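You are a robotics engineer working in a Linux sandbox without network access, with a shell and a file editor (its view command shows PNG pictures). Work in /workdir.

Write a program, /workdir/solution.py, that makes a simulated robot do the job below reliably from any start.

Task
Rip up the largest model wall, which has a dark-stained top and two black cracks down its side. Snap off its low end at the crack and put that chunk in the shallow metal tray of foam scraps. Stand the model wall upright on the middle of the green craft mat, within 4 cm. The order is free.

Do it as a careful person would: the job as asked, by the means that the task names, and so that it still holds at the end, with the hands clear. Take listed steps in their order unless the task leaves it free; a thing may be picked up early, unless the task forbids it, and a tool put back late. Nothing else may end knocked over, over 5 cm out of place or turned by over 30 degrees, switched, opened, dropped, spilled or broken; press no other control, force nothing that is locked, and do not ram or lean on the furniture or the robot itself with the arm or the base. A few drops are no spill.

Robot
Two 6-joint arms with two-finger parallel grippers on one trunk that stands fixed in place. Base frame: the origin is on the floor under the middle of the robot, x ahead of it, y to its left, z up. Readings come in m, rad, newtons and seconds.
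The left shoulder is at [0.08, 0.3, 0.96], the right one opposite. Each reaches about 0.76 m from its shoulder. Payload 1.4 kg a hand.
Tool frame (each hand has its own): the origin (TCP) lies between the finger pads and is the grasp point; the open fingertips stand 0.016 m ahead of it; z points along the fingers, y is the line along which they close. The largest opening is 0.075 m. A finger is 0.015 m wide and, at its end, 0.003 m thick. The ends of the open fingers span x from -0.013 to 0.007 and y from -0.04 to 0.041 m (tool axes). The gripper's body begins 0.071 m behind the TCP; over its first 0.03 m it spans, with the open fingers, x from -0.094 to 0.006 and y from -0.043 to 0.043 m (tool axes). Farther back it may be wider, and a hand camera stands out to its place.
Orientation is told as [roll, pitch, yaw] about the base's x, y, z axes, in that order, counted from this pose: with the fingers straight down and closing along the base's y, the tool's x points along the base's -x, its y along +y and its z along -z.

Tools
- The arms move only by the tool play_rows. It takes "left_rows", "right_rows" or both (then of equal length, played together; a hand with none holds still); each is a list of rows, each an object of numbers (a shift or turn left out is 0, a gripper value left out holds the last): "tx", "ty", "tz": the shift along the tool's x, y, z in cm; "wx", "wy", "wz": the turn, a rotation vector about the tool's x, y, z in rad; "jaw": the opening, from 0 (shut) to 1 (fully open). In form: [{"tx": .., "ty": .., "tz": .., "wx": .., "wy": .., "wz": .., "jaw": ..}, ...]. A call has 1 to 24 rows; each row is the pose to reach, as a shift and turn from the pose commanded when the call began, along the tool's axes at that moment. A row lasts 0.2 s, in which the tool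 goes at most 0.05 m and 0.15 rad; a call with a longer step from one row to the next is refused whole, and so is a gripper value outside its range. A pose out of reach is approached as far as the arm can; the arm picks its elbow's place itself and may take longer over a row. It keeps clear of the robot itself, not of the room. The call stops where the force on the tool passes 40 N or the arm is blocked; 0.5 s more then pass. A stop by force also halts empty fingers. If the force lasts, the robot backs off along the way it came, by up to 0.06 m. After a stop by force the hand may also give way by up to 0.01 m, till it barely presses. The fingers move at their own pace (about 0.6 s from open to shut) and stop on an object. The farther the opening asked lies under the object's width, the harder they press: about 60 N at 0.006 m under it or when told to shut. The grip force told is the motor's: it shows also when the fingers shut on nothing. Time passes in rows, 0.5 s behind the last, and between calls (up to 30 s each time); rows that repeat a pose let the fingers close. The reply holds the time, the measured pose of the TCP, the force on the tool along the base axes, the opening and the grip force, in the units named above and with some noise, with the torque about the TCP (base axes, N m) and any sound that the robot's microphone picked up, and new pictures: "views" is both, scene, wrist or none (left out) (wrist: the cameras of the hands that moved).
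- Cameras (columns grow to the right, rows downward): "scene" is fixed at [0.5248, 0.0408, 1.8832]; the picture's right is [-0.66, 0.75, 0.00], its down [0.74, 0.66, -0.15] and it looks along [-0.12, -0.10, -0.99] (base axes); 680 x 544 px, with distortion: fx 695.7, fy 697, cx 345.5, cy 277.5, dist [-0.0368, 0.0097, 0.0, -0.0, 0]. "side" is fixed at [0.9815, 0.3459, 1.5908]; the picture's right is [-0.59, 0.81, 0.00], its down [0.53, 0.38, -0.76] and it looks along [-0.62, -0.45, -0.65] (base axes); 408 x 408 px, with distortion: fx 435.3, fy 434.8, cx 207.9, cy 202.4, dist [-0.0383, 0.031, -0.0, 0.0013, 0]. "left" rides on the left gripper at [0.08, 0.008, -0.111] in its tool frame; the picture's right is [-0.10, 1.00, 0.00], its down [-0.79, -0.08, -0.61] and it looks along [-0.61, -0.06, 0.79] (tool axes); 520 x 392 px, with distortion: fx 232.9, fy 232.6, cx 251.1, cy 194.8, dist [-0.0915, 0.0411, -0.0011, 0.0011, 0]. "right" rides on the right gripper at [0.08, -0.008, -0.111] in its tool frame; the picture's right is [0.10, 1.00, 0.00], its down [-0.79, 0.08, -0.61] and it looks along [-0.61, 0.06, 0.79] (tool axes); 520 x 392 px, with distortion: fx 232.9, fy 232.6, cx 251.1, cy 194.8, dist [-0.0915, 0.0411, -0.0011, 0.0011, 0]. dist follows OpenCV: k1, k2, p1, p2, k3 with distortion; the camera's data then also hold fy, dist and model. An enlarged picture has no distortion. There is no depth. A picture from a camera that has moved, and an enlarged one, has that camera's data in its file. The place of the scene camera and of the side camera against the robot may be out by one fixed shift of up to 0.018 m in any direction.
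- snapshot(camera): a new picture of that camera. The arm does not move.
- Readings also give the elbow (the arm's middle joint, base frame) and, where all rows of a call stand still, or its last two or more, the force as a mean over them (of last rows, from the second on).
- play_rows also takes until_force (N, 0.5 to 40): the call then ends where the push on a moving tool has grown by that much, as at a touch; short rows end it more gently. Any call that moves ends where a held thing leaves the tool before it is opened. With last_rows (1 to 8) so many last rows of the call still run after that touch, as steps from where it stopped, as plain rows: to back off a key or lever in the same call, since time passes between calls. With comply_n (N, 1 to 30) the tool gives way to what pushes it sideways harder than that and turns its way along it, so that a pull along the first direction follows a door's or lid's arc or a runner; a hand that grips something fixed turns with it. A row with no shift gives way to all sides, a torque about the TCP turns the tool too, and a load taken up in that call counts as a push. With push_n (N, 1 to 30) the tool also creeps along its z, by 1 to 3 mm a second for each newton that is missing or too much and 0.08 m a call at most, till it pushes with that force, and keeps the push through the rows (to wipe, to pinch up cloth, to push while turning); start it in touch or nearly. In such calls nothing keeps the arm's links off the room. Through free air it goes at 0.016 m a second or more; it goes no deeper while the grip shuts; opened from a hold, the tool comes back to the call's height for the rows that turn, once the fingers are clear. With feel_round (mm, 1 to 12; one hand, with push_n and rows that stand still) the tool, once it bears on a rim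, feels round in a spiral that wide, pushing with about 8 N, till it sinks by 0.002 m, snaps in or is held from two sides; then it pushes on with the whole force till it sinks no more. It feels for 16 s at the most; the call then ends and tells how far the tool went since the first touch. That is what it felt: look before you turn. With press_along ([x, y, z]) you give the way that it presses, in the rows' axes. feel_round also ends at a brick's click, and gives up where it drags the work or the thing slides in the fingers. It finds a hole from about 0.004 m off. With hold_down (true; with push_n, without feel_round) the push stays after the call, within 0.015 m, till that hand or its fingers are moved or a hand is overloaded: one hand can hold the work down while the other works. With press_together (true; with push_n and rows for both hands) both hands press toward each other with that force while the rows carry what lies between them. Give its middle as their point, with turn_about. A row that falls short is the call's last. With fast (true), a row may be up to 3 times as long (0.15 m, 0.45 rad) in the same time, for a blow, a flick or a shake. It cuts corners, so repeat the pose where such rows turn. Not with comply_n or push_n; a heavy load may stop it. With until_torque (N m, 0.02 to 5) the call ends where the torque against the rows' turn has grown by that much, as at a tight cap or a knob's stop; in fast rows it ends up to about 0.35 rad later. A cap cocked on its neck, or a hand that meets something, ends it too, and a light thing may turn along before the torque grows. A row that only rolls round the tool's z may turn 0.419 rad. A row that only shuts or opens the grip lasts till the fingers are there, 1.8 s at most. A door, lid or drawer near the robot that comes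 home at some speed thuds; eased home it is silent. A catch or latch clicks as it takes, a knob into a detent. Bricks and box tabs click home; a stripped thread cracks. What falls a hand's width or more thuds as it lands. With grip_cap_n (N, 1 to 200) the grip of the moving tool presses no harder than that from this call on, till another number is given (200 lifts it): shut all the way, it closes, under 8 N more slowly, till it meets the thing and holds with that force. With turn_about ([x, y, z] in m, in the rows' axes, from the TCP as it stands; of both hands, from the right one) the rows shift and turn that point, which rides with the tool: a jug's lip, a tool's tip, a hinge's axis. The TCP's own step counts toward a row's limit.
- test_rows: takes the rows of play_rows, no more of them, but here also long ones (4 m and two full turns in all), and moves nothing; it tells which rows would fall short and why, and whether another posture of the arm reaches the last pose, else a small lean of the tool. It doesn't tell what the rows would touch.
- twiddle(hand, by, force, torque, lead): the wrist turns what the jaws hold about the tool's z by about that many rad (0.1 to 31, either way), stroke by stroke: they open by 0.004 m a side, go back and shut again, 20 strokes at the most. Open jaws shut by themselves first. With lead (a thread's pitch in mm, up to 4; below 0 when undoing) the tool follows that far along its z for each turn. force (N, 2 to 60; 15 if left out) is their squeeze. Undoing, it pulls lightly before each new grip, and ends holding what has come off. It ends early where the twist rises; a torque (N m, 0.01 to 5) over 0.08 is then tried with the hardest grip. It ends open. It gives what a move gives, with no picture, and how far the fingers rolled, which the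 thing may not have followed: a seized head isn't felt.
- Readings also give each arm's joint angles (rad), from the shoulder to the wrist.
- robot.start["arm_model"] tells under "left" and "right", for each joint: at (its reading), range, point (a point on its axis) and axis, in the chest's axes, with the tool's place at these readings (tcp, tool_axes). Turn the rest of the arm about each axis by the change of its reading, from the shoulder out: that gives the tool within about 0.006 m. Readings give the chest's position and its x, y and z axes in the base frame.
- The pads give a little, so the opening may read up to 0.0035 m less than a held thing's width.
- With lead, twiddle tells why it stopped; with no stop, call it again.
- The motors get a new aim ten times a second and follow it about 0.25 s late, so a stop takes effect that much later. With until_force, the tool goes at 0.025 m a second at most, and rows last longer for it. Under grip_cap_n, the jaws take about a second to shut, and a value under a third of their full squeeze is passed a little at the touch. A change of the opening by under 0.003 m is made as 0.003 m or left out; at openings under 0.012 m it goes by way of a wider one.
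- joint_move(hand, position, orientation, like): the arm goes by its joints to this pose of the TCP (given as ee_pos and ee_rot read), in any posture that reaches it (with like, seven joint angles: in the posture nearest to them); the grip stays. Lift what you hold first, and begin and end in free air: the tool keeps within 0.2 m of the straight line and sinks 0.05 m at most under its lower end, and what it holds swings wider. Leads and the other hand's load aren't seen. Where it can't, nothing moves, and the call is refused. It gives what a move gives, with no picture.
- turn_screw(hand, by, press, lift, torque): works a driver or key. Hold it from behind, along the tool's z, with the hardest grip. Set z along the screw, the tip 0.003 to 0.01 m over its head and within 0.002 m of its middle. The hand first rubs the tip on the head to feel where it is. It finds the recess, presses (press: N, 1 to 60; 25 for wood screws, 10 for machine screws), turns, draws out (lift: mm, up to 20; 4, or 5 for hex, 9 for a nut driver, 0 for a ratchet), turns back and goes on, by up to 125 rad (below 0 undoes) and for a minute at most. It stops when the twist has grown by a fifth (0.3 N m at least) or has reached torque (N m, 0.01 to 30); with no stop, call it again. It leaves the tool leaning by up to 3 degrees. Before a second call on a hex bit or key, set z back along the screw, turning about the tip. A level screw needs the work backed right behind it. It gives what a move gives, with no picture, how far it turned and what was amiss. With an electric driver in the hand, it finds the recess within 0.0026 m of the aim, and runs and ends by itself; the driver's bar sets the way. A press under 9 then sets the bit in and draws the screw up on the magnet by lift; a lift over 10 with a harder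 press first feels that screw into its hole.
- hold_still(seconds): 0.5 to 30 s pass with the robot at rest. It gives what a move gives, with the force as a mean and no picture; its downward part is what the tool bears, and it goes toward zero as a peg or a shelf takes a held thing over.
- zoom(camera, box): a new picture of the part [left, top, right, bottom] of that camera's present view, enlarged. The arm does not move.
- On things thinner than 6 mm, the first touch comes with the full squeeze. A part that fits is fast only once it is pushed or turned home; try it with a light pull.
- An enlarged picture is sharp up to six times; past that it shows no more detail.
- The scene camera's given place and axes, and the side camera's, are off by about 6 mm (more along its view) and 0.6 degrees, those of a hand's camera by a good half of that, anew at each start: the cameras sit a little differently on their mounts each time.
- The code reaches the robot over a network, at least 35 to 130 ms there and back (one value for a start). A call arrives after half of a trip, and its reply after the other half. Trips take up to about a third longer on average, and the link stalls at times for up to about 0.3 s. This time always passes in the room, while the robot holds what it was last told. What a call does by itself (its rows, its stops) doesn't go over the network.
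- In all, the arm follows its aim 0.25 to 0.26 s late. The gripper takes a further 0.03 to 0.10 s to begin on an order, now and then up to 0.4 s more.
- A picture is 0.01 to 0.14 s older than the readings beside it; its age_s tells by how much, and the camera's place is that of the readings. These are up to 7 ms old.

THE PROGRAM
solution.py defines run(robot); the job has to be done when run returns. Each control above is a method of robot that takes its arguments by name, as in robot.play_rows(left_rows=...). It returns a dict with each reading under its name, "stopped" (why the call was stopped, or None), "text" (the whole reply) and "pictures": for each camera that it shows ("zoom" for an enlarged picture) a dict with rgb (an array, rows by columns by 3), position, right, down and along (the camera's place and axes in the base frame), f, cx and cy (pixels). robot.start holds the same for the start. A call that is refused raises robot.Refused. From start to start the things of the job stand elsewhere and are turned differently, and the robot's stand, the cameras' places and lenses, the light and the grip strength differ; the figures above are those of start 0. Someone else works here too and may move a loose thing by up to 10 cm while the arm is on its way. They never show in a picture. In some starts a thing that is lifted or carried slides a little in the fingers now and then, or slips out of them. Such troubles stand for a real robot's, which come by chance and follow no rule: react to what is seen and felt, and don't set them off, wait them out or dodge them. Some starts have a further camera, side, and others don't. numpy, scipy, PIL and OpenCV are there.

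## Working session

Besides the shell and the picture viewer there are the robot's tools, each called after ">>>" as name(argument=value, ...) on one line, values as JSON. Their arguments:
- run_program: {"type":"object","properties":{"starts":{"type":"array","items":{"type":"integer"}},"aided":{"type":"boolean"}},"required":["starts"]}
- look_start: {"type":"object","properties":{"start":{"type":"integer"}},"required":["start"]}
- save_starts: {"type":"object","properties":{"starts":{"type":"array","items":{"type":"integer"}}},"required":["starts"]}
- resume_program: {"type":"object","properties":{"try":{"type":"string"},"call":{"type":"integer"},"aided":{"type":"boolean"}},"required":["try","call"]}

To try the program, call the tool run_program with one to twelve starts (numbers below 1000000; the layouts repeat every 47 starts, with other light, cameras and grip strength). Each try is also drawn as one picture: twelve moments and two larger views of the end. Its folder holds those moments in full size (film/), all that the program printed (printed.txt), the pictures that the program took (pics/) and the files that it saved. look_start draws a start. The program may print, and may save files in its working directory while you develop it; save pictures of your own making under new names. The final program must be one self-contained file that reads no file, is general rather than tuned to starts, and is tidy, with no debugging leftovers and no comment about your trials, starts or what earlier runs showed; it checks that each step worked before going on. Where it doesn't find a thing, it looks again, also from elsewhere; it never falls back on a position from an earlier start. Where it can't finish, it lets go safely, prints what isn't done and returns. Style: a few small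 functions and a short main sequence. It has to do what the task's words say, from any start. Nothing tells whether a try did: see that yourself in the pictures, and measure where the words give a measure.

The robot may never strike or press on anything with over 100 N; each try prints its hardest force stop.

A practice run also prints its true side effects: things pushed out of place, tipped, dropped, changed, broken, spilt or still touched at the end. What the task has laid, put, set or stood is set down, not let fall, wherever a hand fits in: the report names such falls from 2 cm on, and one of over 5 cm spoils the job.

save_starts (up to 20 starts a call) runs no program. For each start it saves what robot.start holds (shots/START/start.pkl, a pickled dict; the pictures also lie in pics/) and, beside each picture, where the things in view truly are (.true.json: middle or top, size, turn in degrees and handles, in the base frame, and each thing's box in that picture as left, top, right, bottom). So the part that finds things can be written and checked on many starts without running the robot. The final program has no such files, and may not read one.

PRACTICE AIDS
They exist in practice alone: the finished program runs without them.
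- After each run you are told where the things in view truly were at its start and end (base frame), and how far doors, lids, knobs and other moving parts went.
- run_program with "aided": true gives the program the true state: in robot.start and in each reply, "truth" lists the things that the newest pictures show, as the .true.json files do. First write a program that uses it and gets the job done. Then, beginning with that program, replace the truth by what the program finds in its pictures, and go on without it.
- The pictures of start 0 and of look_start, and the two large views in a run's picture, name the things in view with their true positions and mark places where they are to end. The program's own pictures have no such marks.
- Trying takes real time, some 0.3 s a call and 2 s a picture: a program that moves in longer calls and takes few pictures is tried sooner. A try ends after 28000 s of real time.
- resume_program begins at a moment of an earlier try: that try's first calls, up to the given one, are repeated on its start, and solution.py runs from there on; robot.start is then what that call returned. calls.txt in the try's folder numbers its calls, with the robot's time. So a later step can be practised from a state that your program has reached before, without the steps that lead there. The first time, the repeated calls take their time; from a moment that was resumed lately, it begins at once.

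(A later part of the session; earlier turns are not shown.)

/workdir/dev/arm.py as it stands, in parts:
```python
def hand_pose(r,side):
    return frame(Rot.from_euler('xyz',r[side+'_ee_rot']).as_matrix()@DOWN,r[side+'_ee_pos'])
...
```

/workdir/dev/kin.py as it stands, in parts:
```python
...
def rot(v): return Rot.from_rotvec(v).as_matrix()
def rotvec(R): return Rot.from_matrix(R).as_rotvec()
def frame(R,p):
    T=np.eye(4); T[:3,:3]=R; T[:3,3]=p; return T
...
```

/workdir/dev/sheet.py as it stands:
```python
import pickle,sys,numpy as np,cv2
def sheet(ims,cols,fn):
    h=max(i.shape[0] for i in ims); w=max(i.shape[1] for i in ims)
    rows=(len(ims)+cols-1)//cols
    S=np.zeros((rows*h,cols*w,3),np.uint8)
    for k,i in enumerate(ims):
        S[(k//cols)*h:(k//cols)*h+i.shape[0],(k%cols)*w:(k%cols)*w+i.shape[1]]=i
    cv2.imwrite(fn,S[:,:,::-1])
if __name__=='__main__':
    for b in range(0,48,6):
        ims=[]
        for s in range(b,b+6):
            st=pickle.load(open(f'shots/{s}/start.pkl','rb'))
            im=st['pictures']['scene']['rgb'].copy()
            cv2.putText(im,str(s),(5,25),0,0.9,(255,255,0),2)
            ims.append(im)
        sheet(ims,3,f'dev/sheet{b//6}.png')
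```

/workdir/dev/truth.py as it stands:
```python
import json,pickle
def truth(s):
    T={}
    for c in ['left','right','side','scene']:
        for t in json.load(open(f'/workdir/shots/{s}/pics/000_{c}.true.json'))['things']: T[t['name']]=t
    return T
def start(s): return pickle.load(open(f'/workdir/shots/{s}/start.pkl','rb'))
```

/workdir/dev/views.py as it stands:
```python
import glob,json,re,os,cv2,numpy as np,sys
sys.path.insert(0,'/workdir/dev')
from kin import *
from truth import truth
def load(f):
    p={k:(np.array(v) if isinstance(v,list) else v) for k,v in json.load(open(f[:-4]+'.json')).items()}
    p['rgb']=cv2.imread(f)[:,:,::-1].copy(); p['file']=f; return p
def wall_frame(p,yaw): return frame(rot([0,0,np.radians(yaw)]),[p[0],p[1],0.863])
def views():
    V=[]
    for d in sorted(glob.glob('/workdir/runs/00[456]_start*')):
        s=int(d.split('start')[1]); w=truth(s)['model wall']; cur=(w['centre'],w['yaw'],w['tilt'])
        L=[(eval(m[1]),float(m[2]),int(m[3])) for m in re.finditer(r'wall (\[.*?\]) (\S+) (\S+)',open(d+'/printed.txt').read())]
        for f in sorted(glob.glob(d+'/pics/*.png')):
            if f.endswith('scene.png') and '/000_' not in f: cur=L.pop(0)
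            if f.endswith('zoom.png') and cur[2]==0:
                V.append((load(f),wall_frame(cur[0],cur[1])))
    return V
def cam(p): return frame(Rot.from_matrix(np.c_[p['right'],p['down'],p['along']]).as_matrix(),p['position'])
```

View /workdir/dev/tmp.png

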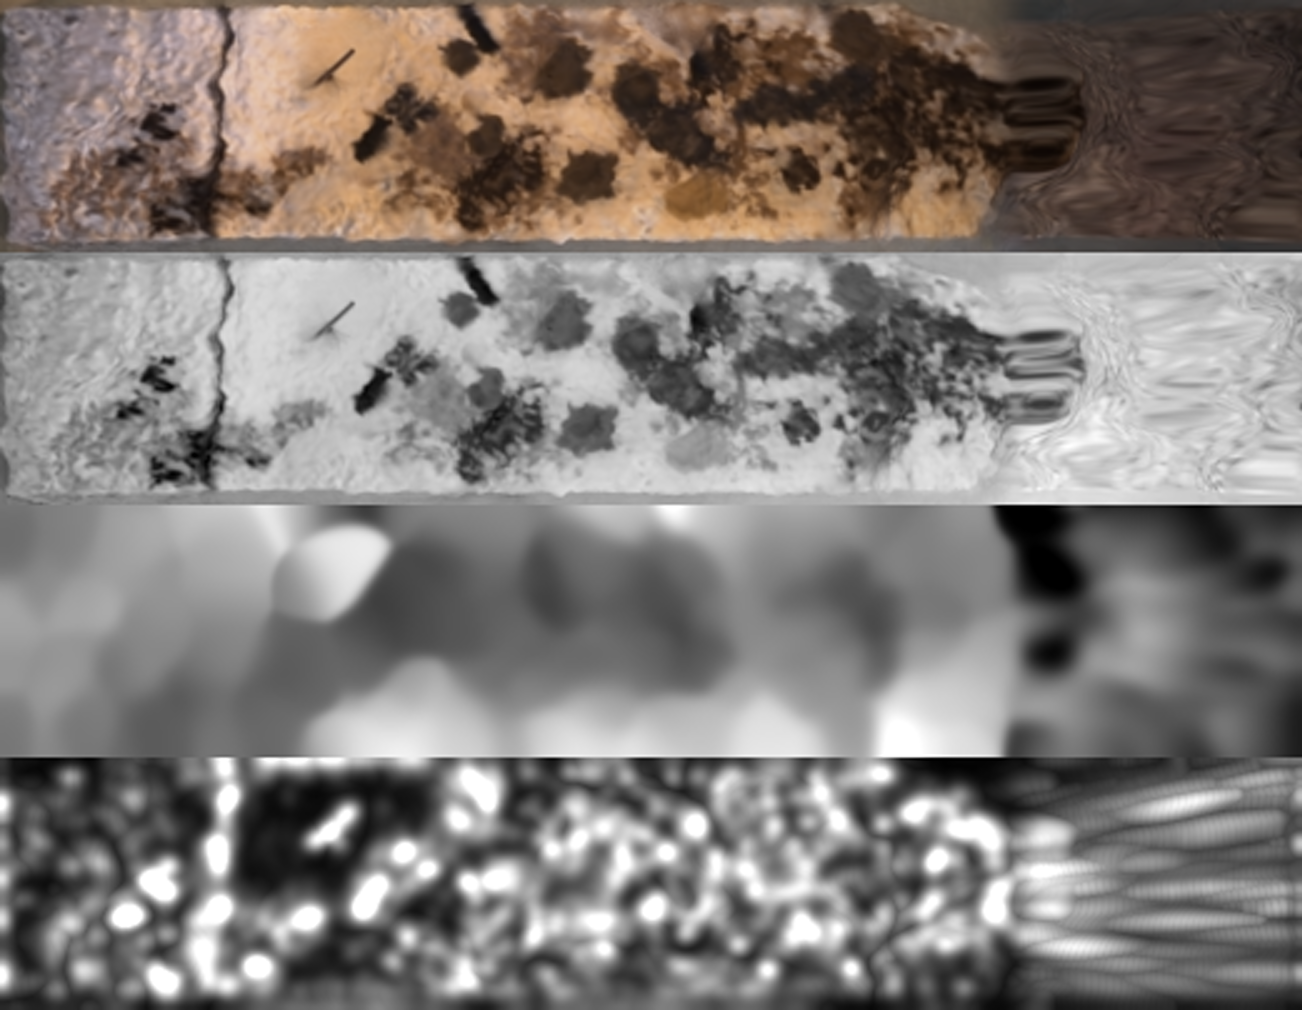

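```bash
cd /workdir/dev; cat > mkmodel.py <<'E'
from views import *
import pickle
from scipy.ndimage import gaussian_filter,map_coordinates
from scipy.spatial import cKDTree
V,C=pickle.load(open('reg.pkl','rb')); P=(pickle.load(open('sfm.pkl','rb'))[2]-[-0.002,0.0003,0.0025])*1e3
PROFILE=np.array([(-71,0),(-68,16),(-62,30),(-41,44),(-22,52),(16,58),(46,53),(58,46)],float)
def surface(relief,rows,cols):
    """same construction as in the solution"""
    run=np.r_[0,np.cumsum(np.linalg.norm(np.diff(PROFILE,axis=0),axis=1))]
    s=np.linspace(1,run[-1],cols)
    x,z=(np.interp(s,run,c) for c in PROFILE.T)
    dx,dz=(gaussian_filter(np.gradient(c),cols/40) for c in (x,z))
    n=np.stack([-dz,0*s,dx],-1)/np.hypot(dx,dz)[:,None]
    y=np.linspace(-17,17,rows)[:,None]
    r,c=np.meshgrid(np.linspace(0,relief.shape[0]-1,rows),np.linspace(0,relief.shape[1]-1,cols),indexing='ij')
    return np.stack(np.broadcast_arrays(x,y,z),-1)+map_coordinates(relief,[r,c],order=1)[...,None]*n,np.broadcast_to(n,(rows,cols,3))
R,Cn=6,27
B,N=surface(np.zeros((R,Cn)),86,396)
P=P[np.abs(P[:,1])<17.3]
d,i=cKDTree(B.reshape(-1,3)).query(P); off=((P-B.reshape(-1,3)[i])*N.reshape(-1,3)[i]).sum(1); ok=d<7; i=i[ok]; off=off[ok]
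r=i//396*(R-1)/85; c=i%396*(Cn-1)/395
A=np.array([map_coordinates(np.eye(R*Cn)[k].reshape(R,Cn),[r,c],order=1) for k in range(R*Cn)]).T
I=np.eye(R*Cn).reshape(R,Cn,-1); Dm=np.r_[np.diff(I,axis=0).reshape(-1,R*Cn),np.diff(I,axis=1).reshape(-1,R*Cn)]*0.25
w=np.ones(len(off))
for _ in range(8):
    z=np.linalg.lstsq(np.r_[A*w[:,None],Dm],np.r_[off*w,np.zeros(len(Dm))],rcond=None)[0]; e=A@z-off; w=1/np.sqrt(1+(e/0.7)**2)
print('rms',off.std(),e.std(),z.min(),z.max())
rel=np.clip(np.round(z.reshape(R,Cn)+4),0,9).astype(int)
X,N=surface(z.reshape(R,Cn),86,396)
num=0;den=0
for (p,W),T in zip(V,C):
    g=np.log(cv2.cvtColor(p['rgb'],cv2.COLOR_RGB2GRAY).astype(np.float32)+12)
    x=X*1e-3@T[:3,:3].T+T[:3,3]; uv=(x[...,:2]/x[...,2:]*p['f']+[p['cx'],p['cy']]).astype(np.float32)
    a=cv2.remap(g,uv[...,0],uv[...,1],cv2.INTER_LINEAR,borderValue=np.nan)
    o=np.linalg.inv(T)[:3,3]*1e3-X; o/=np.linalg.norm(o,axis=-1,keepdims=True)
    w=np.clip((o*N).sum(-1)-0.3,0,1)**2*np.isfinite(a); a=np.nan_to_num(a,nan=4)
    num=num+w*(a-(w*a).sum()/w.sum()); den=den+w
tex=gaussian_filter(num/den,2.0,mode='nearest')[::5,::5]
lo,hi=np.percentile(tex,[0.5,90]); k=np.clip(np.round((hi-tex)/(hi-lo)*9),0,9).astype(int)
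SH=' .:-=+*%#@'
out='STAINS = """\n'+'\n'.join('|'+''.join(SH[v] for v in r)+'|' for r in k)+'\n"""\nRELIEF = """\n'+'\n'.join('|'+''.join(map(str,r))+'|' for r in rel)+'\n"""\n'
open('model.txt','w').write(out); print(out)
E
python3 mkmodel.py
cat > vision.py <<'E'
import cv2
import numpy as np
from scipy.ndimage import gaussian_filter, map_coordinates
from scipy.optimize import least_squares
from kin import *
exec(open('/workdir/dev/model.txt').read())
MAT_Z=0.863
PROFILE = np.array([(-71, 0), (-68, 16), (-62, 30), (-41, 44), (-22, 52), (16, 58), (46, 53), (58, 46)])

def chart(text, scale):
    return np.array([[scale.index(c) for c in line[1:-1]] for line in text.strip().splitlines()], float)

def wall_skin():
    shade, relief = -chart(STAINS, " .:-=+*%#@"), chart(RELIEF, "0123456789") - 4
    rows, cols = shade.shape
    run = np.r_[0, np.cumsum(np.linalg.norm(np.diff(PROFILE, axis=0), axis=1))]
    x, z = (np.interp(np.linspace(1, run[-1], cols), run, c) for c in PROFILE.T)
    dx, dz = (gaussian_filter(np.gradient(c), 2) for c in (x, z))
    normal = np.stack([-dz, 0 * x, dx], -1) / np.hypot(dx, dz)[:, None]
    at = np.meshgrid(*(np.linspace(0, a - 1, b) for a, b in zip(relief.shape, shade.shape)), indexing="ij")
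    points = np.stack(np.broadcast_arrays(x, np.linspace(-17, 17, rows)[:, None], z), -1)
    return (points + map_coordinates(relief, at, order=1)[..., None] * normal) / 1000, normal, shade
SKIN=wall_skin()

def carry(T,X): return X@T[:3,:3].T+T[:3,3]
def unit(v): return v/np.linalg.norm(v,axis=-1,keepdims=True)
def blur(a,s): return cv2.GaussianBlur(a,(0,0),s,borderType=cv2.BORDER_REFLECT)
def standing(x,y,yaw): return frame(rot([0,0,yaw]),[x,y,MAT_Z])
def pixel(pic,X):
    d=(X-pic['position'])@np.c_[pic['right'],pic['down'],pic['along']]
    p=d[...,:2]/np.maximum(d[...,2:],1e-3)
    k1,k2=pic.get('dist',(0,0))[:2]
    r2=np.minimum((p**2).sum(-1,keepdims=True),2)
    return p*(1+k1*r2+k2*r2**2)*[pic['f'],pic.get('fy',pic['f'])]+[pic['cx'],pic['cy']]
def sample(image,pic,X,outside=np.nan):
    return cv2.remap(image,pixel(pic,X).astype(np.float32),None,cv2.INTER_LINEAR,borderValue=(outside,)*4)
def shades(pic,at,grain):
    grey=np.log(cv2.cvtColor(pic['rgb'],cv2.COLOR_RGB2GRAY).astype(np.float32)+12)
    return blur(grey,max(0.3,pic['f']*grain/np.linalg.norm(at-pic['position'])))
def facing(pic,T,skin):
    points,normal,_=skin
    return np.clip((unit(pic['position']-carry(T,points))*(normal@T[:3,:3].T)).sum(-1)-0.15,0,0.6)
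def detail(a,w,fine=0.5):
    smooth=lambda s: blur(a*w,s)/(blur(w,s)+1e-6)
    d=(smooth(fine)-smooth(4.5))*np.sqrt(w)
    return d/(np.linalg.norm(d)+1e-9)

def search(pic,poses,reach,skin=SKIN,cell=0.0025,count=1):
    """Slide the model, in each of the given poses, across the picture."""
    points,_,shade=skin
    middle=points.mean((0,1)); centre=carry(poses[0],middle); eye=pic['position']
    ray=unit(centre-eye); across=unit(np.cross(pic['down'],ray)); axes=np.array([across,np.cross(ray,across)])
    half=40; n=int(reach/cell)+half
    grid=np.stack(np.meshgrid(*[np.arange(-n,n+1)*cell]*2),-1)
    image=sample(shades(pic,centre,0.4*cell),pic,centre+grid@axes)
    seen=np.isfinite(image).astype(np.float32); image=np.nan_to_num(image)
    image=(image-blur(image,3.5)/(blur(seen,3.5)+1e-6))*seen
    found=[]
    for T in poses:
        T=moved(T,centre-carry(T,middle))
        d=carry(T,points)-eye; w=facing(pic,T,skin)
        ij=np.clip(np.round((d/(d@ray)[...,None])@axes.T*np.linalg.norm(centre-eye)/cell).astype(int)+half,0,2*half)
        spread=lambda v: np.bincount((ij[...,1]*(2*half+1)+ij[...,0]).ravel(),v.ravel(),(2*half+1)**2).reshape(2*half+1,-1).astype(np.float32)
        mask=np.minimum(spread(w),0.5); pattern=spread(w*shade)/(spread(w)+1e-6)
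        pattern=(pattern-blur(pattern*mask,3.5)/(blur(mask,3.5)+1e-6))
        energy=cv2.filter2D(image**2,-1,mask)+0.002*mask.sum()
        score=(cv2.filter2D(image,-1,pattern*mask)/np.sqrt(energy*(pattern**2*mask).sum()+1e-9))[half:-half,half:-half]
        i,j=np.unravel_index(score.argmax(),score.shape)
        d=centre+grid[i+half,j+half]@axes-eye
        found.append((score[i,j],moved(T,eye+d*(centre[2]-eye[2])/d[2]-centre)))
    return sorted(found,key=lambda f:-f[0])[:count]

def fit(pic,T,spread,skin=SKIN):
    """Refine a pose; spread: how far it may be off (x,y,z in m; turns in rad)"""
    points,_,shade=skin; middle=points.mean((0,1)); centre=carry(T,middle)
    image=shades(pic,centre,0.0007); spread=np.array(spread)
    def pose(p):
        R=rot(p[3:]*spread[3:]); return frame(R,centre+p[:3]*spread[:3]-R@centre)@T
    p=np.zeros(6)
    for fine in (1.8,0.6):
        w=facing(pic,pose(p),skin)*np.isfinite(sample(image,pic,carry(pose(p),points)))
        model=detail(shade,w,fine)
        def misfit(p):
            u,v=pixel(pic,carry(pose(p),points)).transpose(2,0,1)
            return np.r_[(detail(map_coordinates(image,[v,u],order=1,mode='nearest',output=float),w,fine)-model).ravel(),0.03*p]
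        p=least_squares(misfit,p,max_nfev=15,ftol=1e-4).x
    return (1-0.5*(misfit(p)[:-6]**2).sum())*min(1,w.sum()/100),pose(p)
def moved(T,d):
    T=T.copy(); T[:3,3]+=d; return T
FLAT=(0.01,0.01,0.0005,0.01,0.01,0.15)
FREE=(0.015,0.015,0.015,0.06,0.06,0.1)
def yaw_of(T): return np.arctan2(T[1,0],T[0,0])
E
cat > t_wall.py <<'E'
from vision import *
from truth import *
import time,pickle
from views import cam
E=[]
for s in range(60):
    st=start(s); w=truth(s)['model wall']; pic=st['pictures']['scene']; t=time.time()
    c=search(pic,[standing(0.55,-0.1,a) for a in np.radians(np.arange(0,360,6))],0.3,count=5)
    f=sorted([fit(pic,T,FLAT) for _,T in c],key=lambda f:-f[0]); sc,T=f[0]
    other=max([a for a,b in c if np.linalg.norm(b[:3,3]-T[:3,3])>0.03],default=0)
    e=np.r_[(T[:2,3]-w['centre'][:2])*1e3,(np.degrees(yaw_of(T))-w['yaw']+180)%360-180]; E.append(e)
    print(s,f'{c[0][0]:.2f} {other:.2f} {sc:.2f}',e.round(0),end=' | ' if s%3<2 else '\n')
print(np.mean(E,0),np.std(E,0),time.time()-t)
V,C=pickle.load(open('reg.pkl','rb')); rng=np.random.default_rng(0)
for (p,W),T in zip(V,C):
    if T[2,3]>0.4: continue
    G=cam(p)@T; G0=standing(*(G[:2,3]+rng.normal(0,0.01,2)),yaw_of(G)+rng.normal(0,0.05))
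    s0,T1=search(p,[G0@frame(rot([0,0,a]),[0,0,0]) for a in (0,-.1,.1)],0.04)[0]
    s1,T2=fit(p,T1,FREE); D=np.linalg.inv(G)@T2
    print(f'{s0:.2f} {s1:.2f}',(np.linalg.inv(T)[:3,3]*1e3).round(),'chunk',((carry(D,np.array([-0.064,0,0.02]))-[-0.064,0,0.02])*1e3).round(1),np.degrees(rotvec(D[:3,:3])).round(1))
E
python3 t_wall.py
```

```text
rms 1.9396227728316462 0.6532077814319242 -4.37864076893829 6.533397526646377
STAINS = """
|+----+-:::..:.   :.                 =@- :--=-:..: ..:.:.-:.-   . :*%*-:::.::::::|
|+=----::::..:.   :-                 :#%.:-===-:::. .:--=+*=-.:::..**%*==-:....::|
|%=----:::. ...   ::           .   .=**@+--=+*+-...:..:-+*%+-====-:+*%%**+:.  ..:|
|%=----:::..... ..-.     ....  .   .+%*----=+%%+..:-:::=###+-===--:-+%**%#+=:: .:|
|+=---::::........:      .:.. .. .  -*- .-=+%%%=.:+*+==+@#%*==*+=--=%%**%*%%#%: .|
|=-----:::..:....::     .::.   .:-....  .--+%%%+:-%%%==+#%*+=++=+**%##%%%*%%##%+:|
|-------::..::::.:=     ...    :**::... ..:-++=::=###+=+*====%%%*%####%%#%*=%%*%=|
|-----::..:.-++: .=           .+%**+:::.  ....  .:%##%%%*-:*%%%%##**%%#@#*+=%%*%*|
|----:::..:-%#-: .-           +%*%*+-::+=....    .-%%##%+::+**++++==%%%##%*+*+==-|
|----:::.::-*@*:..:         .-#%-*==+-+**-=-:.    :+*%##%=-=::.....-*%###*%*+==-.|
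|---::::::-=++=-:.+    ..:...%@+--==++%%%*==:.....:-=%%%%%==::.:::-:=**%#**%++=*=|
|==-:::-==%#+=--.:*.  .-==-..*+::-=+==+%@#**-:=*+=...:*%#%*+-:-=*=::=***%+:=+-:+*|
|+=--:===+*++=-=-++::.:===:.....:--==+*#@###--*%%+...:--+++=:::*%*:+-*%%+-. :=.:=|
|-=-:-==-+==-==*##+==--=:.....::-=-:=%#@##%%=+%%%=. ..::---:-:.+**..-+++=: .::  :|
|==--========+**@@%++---....  .:---:-*###*=+-=+++=.  .----:.:: .:. .==++-  ...  :|
|*+---=-===-=%**@@+=+*-.....  .:-::-:*%+++--::::.    .----:..:.    .====:       :|
|%+---=-:---=##*%#-.::.......  ......+%=-::. ..       ...     .    .-::..      ..|
|*=--:==-:::=*+*+*: .  ......   .    :+-:...                       .:...       ..|
"""
RELIEF = """
|445666784014453678966653355|
|545555652012232231444324344|
|555554544202222231253322333|
|565443432223232332045441464|
|564333324567535565466554987|
|553323336899869998889856977|
"""

0 0.79 0.36 0.97 [-1. 14. -0.] | 1 0.80 0.38 0.97 [-7. -9.  1.] | 2 0.77 0.00 0.96 [14.  6. -1.]
3 0.77 0.38 0.96 [13. -0.  0.] | 4 0.78 0.36 0.97 [11.  6.  1.] | 5 0.61 0.37 0.97 [-14. -12.   1.]
6 0.65 0.41 0.97 [ -7. -18.  -0.] | 7 0.89 0.37 0.97 [18. 11.  0.] | 8 0.85 0.36 0.98 [-13.  -3.  -0.]
9 0.83 0.38 0.97 [  7. -10.   0.] | 10 0.87 0.37 0.97 [-8. -8.  1.] | 11 0.79 0.00 0.96 [11. 20. -0.]
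12 0.64 0.39 0.97 [-10.  19.  -0.] | 13 0.82 0.39 0.97 [5. 9. 1.] | 14 0.78 0.37 0.98 [ -1. -11.  -0.]
15 0.82 0.37 0.97 [-13.  14.   1.] | 16 0.73 0.35 0.96 [5. 8. 0.] | 17 0.67 0.37 0.97 [  9. -11.   0.]
18 0.79 0.38 0.96 [-6.  0. -0.] | 19 0.77 0.37 0.98 [-4. 16. -0.] | 20 0.72 0.35 0.95 [-0. -8.  1.]
21 0.75 0.36 0.97 [-9. 17.  0.] | 22 0.80 0.38 0.96 [  8. -10.  -0.] | 23 0.74 0.00 0.96 [12. -5. -0.]
24 0.83 0.37 0.97 [-6. -6.  0.] | 25 0.75 0.37 0.96 [-5.  1.  0.] | 26 0.76 0.38 0.95 [ 15. -18.  -0.]
27 0.80 0.38 0.97 [  7. -11.   1.] | 28 0.74 0.39 0.97 [ 7.  7. -0.] | 29 0.84 0.39 0.96 [-13.   5.   0.]
30 0.82 0.36 0.98 [-4. 15.  1.] | 31 0.75 0.35 0.95 [-11.  14.   1.] | 32 0.80 0.35 0.96 [ 19. -15.   1.]
33 0.87 0.38 0.96 [ 0. -2. -1.] | 34 0.84 0.38 0.97 [-8.  1.  0.] | 35 0.85 0.37 0.97 [  0. -14.  -1.]
36 0.77 0.37 0.97 [ 6.  5. -1.] | 37 0.79 0.00 0.96 [4. 4. 1.] | 38 0.82 0.37 0.96 [  4. -10.   0.]
39 0.74 0.40 0.96 [22. -3.  1.] | 40 0.77 0.41 0.97 [-9. -5.  0.] | 41 0.77 0.36 0.98 [-14.  -2.   1.]
42 0.79 0.40 0.97 [  0. -10.   1.] | 43 0.78 0.37 0.97 [-5.  8. -0.] | 44 0.73 0.36 0.91 [-1.  2.  1.]
45 0.69 0.35 0.94 [ -6. -14.   1.] | 46 0.69 0.36 0.97 [-6. -3. -0.] | 47 0.73 0.39 0.97 [ 7.  2. -1.]
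48 0.78 0.40 0.96 [11. -2.  0.] | 49 0.79 0.37 0.96 [ 1.  4. -0.] | 50 0.78 0.38 0.96 [16.  7. -0.]
51 0.75 0.36 0.97 [  7. -19.   0.] | 52 0.49 0.40 0.96 [ 1.  1. -1.] | 53 0.75 0.38 0.95 [ 10. -14.  -0.]
54 0.80 0.34 0.96 [20. 11.  0.] | 55 0.84 0.36 0.98 [10.  7.  0.] | 56 0.80 0.38 0.97 [6. 3. 0.]
57 0.77 0.36 0.97 [-9. 16.  0.] | 58 0.77 0.00 0.96 [-2. 12. -1.] | 59 0.70 0.36 0.96 [-3. -7. -0.]
[1.5535625  0.09469997 0.14577377] [ 9.39739811 10.30825226  0.52345895] 0.6604869365692139
0.71 0.92 [-143.  128.  209.] chunk [ 0.3 -1.  -0.7] [-1.6  0.  -0.4]
0.76 0.85 [-192.  -13.  214.] chunk [ 1.9 -0.  -2.5] [ 1.1 -1.1  0.5]
0.67 0.89 [-151. -102.  208.] chunk [ 0.4  0.  -0.9] [-0.8 -0.1 -0.1]
0.66 0.91 [ -61. -172.  214.] chunk [ 0.1 -1.   0.3] [-1.7 -0.3 -0.6]
0.69 0.90 [156.   5. 161.] chunk [-1.4  1.5 -0. ] [ 0.7  0.5 -0.7]
0.60 0.93 [-131.  -32.  153.] chunk [ 2.   0.3 -2.5] [-1.3 -0.8 -0.6]
0.63 0.92 [103. -41. 226.] chunk [ 0.6 10.1 -4.4] [ 7.8 -1.9 -2.8]
0.49 0.91 [165.   7. 153.] chunk [-0.4 -0.4  0.2] [-0.7  0.2 -0. ]
0.48 0.87 [-146.  -17.  132.] chunk [-2.6  0.1  1.3] [ 0.1  0.1 -0.5]
0.74 0.92 [119. -17. 236.] chunk [-2.1 -5.3 -2. ] [-5.9  0.8  1.2]
0.53 0.91 [173.  13. 153.] chunk [-0.  -0.1  0.1] [-0.5  0.  -0.2]
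0.69 0.91 [102.  19. 221.] chunk [-2.5 -0.  -2.8] [-0.4  0.9 -0.6]
0.50 0.92 [160.  12. 146.] chunk [0.6 0.7 0.2] [-0.2 -0.2 -0.5]
0.48 0.89 [156.   2. 148.] chunk [-2.2  0.3 -0.1] [-0.9  0.7 -0.5]
0.54 0.92 [149.  -9. 159.] chunk [-1.7  0.5 -0.1] [-0.3  0.7 -0.2]
0.55 0.88 [159.   8. 152.] chunk [-0.2  0.   0.4] [-0.4  0.2 -0.1]
```

```bash
cd /workdir/dev; cat > t_tips.py <<'E'
from vision import *
from truth import *
from views import load
from scipy.optimize import minimize
exec(open('arm.py').read())
def finger_edges(width,P):
    """points on the outline of the fingertips and a step from each into the finger (tool frame)"""
    t=np.linspace(0,1,16)[:,None]; pts=[];steps=[]
    for s in (-1,1):
        for a,b,n in P:
            a,b,n=(np.array(v)/1000*[1,s,1] for v in (a,b,n))
            pts.append(a+t*(b-a)+[0,s*width/2,0]); steps.append(0*t+n)
    return np.vstack(pts),np.vstack(steps)
EDGES=[((6,0,16),(-3,0,16),(0,1,0)),((-3,0,16),(-25,0,-6),(0,1,0)),((7,3,14),(7,8,0),(0,-1,0)),((7,0.5,16),(7,2,16),(-0.7,0,-0.7))]
def calib(pic,H,width,P=EDGES):
    X,n=finger_edges(width,P); X=carry(H,X); n=n@H[:3,:3].T
    img=shades(pic,H[:3,3],0.0003)
    def contrast(d,k):
        d=d[...,None,:]
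        return np.tanh(3*np.nan_to_num(sample(img,pic,X+d-k*n)-sample(img,pic,X+d+k*n))).mean(-1)
    best=np.zeros(3); A=np.c_[pic['right'],pic['down'],pic['along']].T
    for step,n_,k in ((0.001,12,1.0),(0.00025,6,0.5)):
        g=np.stack(np.meshgrid(*[np.arange(-n_,n_+1)*step]*3),-1).reshape(-1,3)@A+best
        c=contrast(g,k); best=g[c.argmax()]
    return best,c.max(),X+best
if __name__=='__main__':
    out=[];D=[]
    for s in range(60):
        st=start(s)
        for side in ('left','right'):
            pic=st['pictures'][side]; H=hand_pose(st,side)
            d,c,X=calib(pic,H,st[side+'_gripper_width']); D.append(np.r_[H[:3,:3].T@d*1e3,c])
            if s<3:
                im=cv2.resize(pic['rgb'][130:250,150:360],None,fx=4,fy=4,interpolation=cv2.INTER_CUBIC); im=(np.sqrt(im/255)*255).astype(np.uint8)
                for u,v in pixel(pic,X): cv2.circle(im,(int((u-150+.5)*4),int((v-130+.5)*4)),1,(0,255,0),-1)
                out.append(im)
    D=np.array(D); print(D[0::2].mean(0),D[1::2].mean(0),D.std(0),D[:,3].min())
    from sheet import sheet
    sheet(out,2,'tmp.png')
E
time python3 t_tips.py
```

```text
[-1.1263867  -0.79254275 -0.27512815  0.63625615] [-0.99459942 -0.03305731 -1.0073611   0.43526954] [4.65500224 2.69692093 4.73073957 0.1896075 ] 0.20365646481513977
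real	0m47.061s
user	0m41.954s
sys	0m6.543s
```

View /workdir/dev/tmp.png

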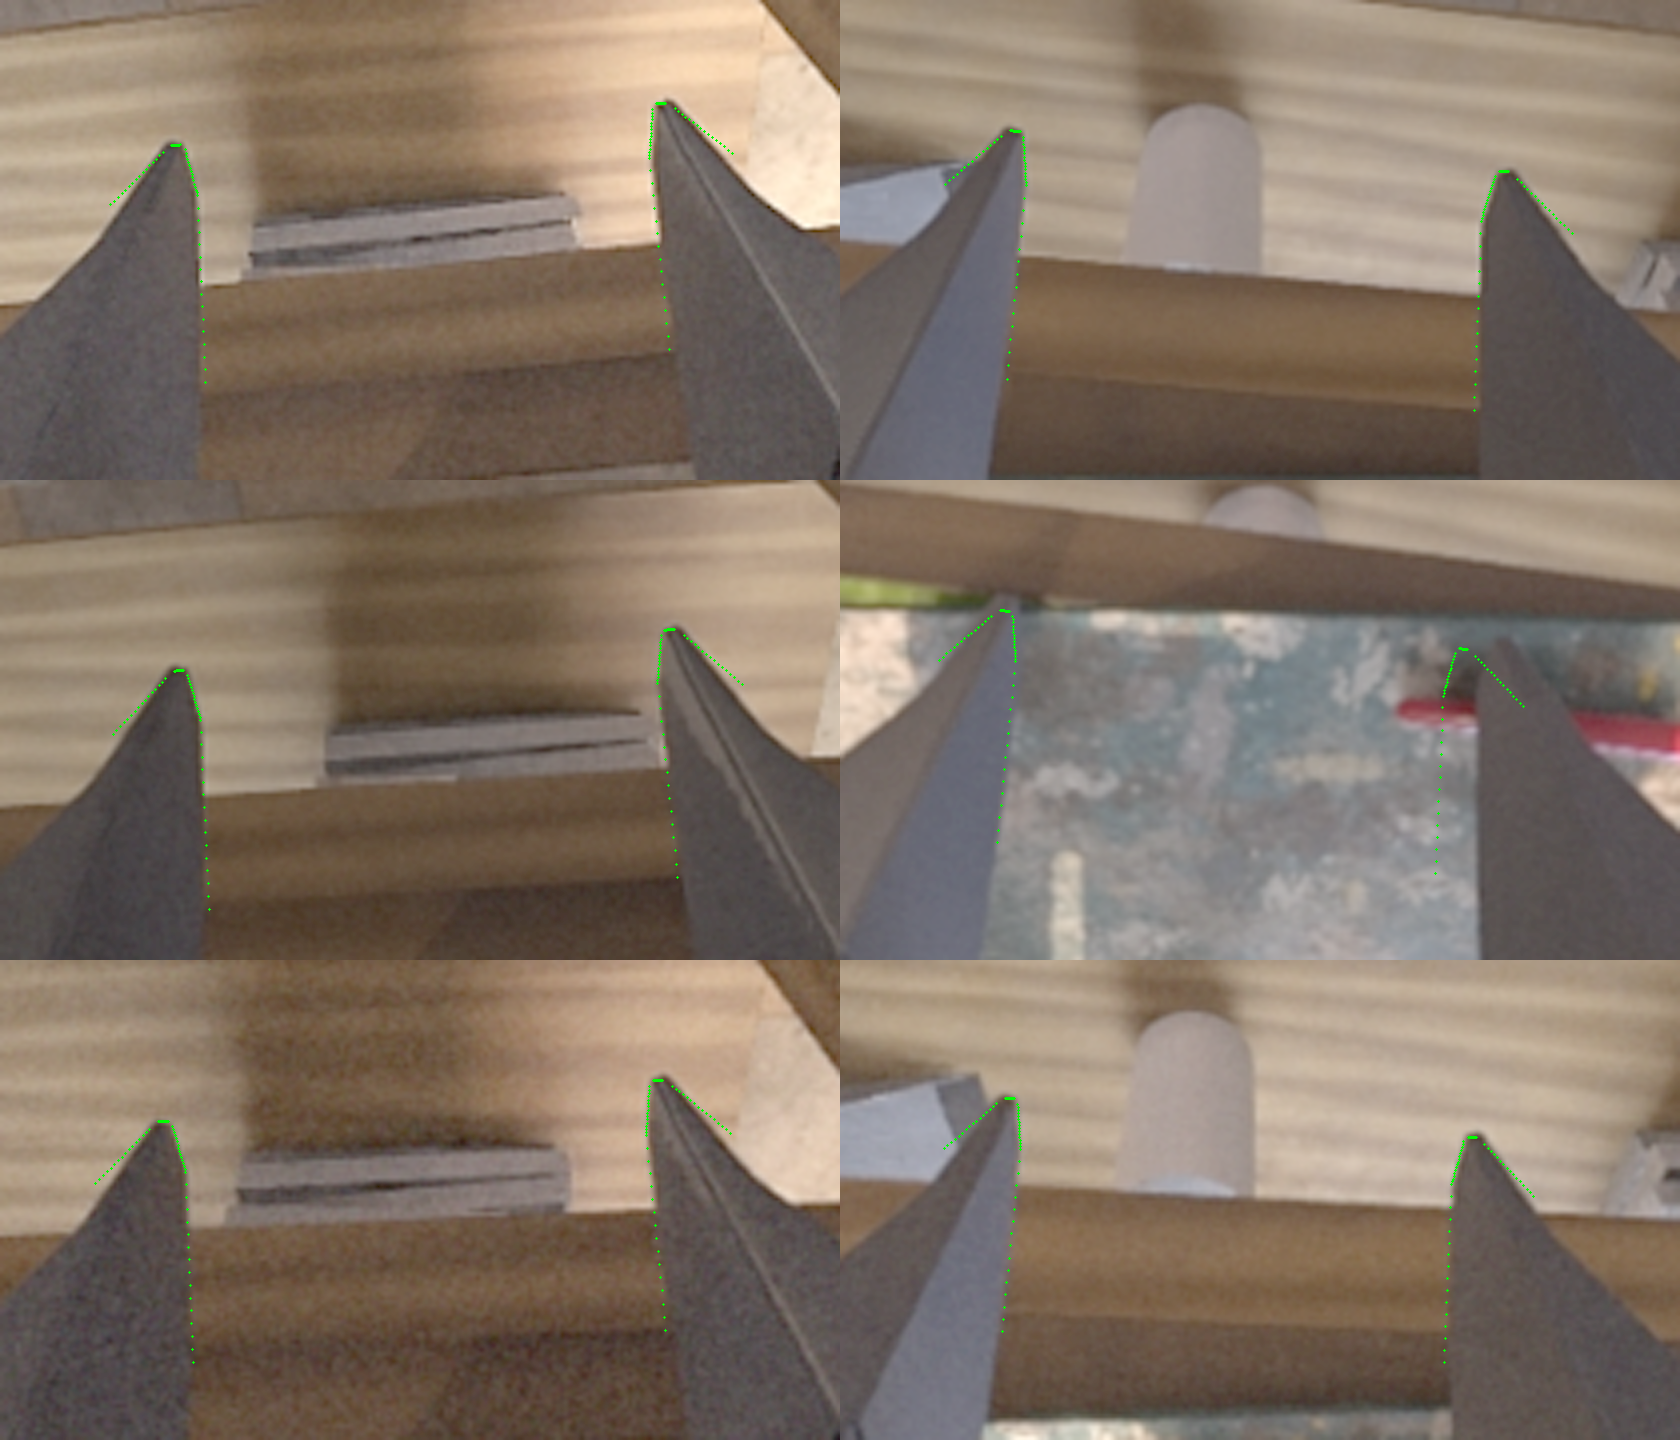

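```bash
cd /workdir/dev; cat > t_tips2.py <<'E'
from t_tips import *
import pickle
S=[start(s) for s in range(60)]
def mk(p):
    a,b,c,d,e,f,g,h=p
    return [((6,a,15.5),(-2,b,16),(0,1,0)),((-3,c,15),(-25,d,-6),(0,1,0)),((7,e,14),(7,f,0),(0,-1,0)),((7+g,0.8,16+g),(7+g,1.8,16+g),(-0.7,0,-0.7))]
p=np.array([0,0,0,0,3,7,0.3,0.])
data=[]
for st in S:
    pic=st['pictures']['left']; H=hand_pose(st,'left'); d,c,_=calib(pic,H,0.075,mk(p))
    if c>0.55: data.append([pic,H,shades(pic,H[:3,3],0.0003),d])
print(len(data))
def score(p,item,d):
    pic,H,img,_=item; X,n=finger_edges(0.075,mk(p)); X=carry(H,X)+d; n=n@H[:3,:3].T
    f=lambda X: map_coordinates(img,pixel(pic,X).T[::-1],order=3,prefilter=False)
    return np.tanh(1.5*(f(X-0.5*n)-f(X+0.5*n))).mean()
for it in range(4):
    p=minimize(lambda p:-np.mean([score(p,i,i[3]) for i in data]),p,method='Powell',options=dict(xtol=0.02,ftol=1e-4)).x
    for i in data: i[3]=minimize(lambda d:-score(p,i,d/1e3),i[3]*1e3,method='Powell',options=dict(xtol=0.02,ftol=1e-4)).x/1e3
    D=np.array([i[1][:3,:3].T@i[3]*1e3 for i in data]); print(p.round(2),D.mean(0).round(2),D.std(0).round(2),np.mean([score(p,i,i[3]) for i in data]))
E
time python3 t_tips2.py
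cat > t_rect.py <<'E'
from vision import *
from truth import *
from sheet import sheet
out=[]
for s in (0,4,8,13,21,22,33,44):
    st=start(s); pic=st['pictures']['scene']
    X=np.stack(np.broadcast_arrays(np.arange(1.0,0.2,-0.002)[:,None],np.arange(0.45,-0.65,-0.002)[None,:],MAT_Z),-1)
    im=sample(pic['rgb'],pic,X,0); L=np.log(im.astype(np.float32)+10)
    g=blur(L[...,1]-0.62*L[...,0]-0.38*L[...,2],3)
    out+=[im,np.repeat(np.clip(128+g*1500,0,255).astype(np.uint8)[...,None],3,-1)]
sheet([cv2.resize(o,None,fx=0.85,fy=0.85) for o in out],4,'tmp.png')
E
python3 t_rect.py
```

```text
44
[-0.02  0.02 -0.13  0.64  3.57  6.05  0.38  0.  ] [-0.86 -0.68 -0.49] [3.59 2.24 2.97] 0.596116
[-0.06 -0.01 -0.18  0.66  3.5   5.99  0.38  0.  ] [-0.77 -0.67 -0.61] [3.59 2.23 2.96] 0.5971576
[-0.09 -0.05 -0.23  0.63  3.45  5.94  0.37  0.  ] [-0.69 -0.66 -0.72] [3.59 2.23 2.96] 0.5980712
[-0.12 -0.08 -0.26  0.6   3.4   5.88  0.36  0.  ] [-0.61 -0.65 -0.82] [3.59 2.23 2.96] 0.59890485
real	0m31.464s
user	0m29.164s
sys	0m3.029s
```

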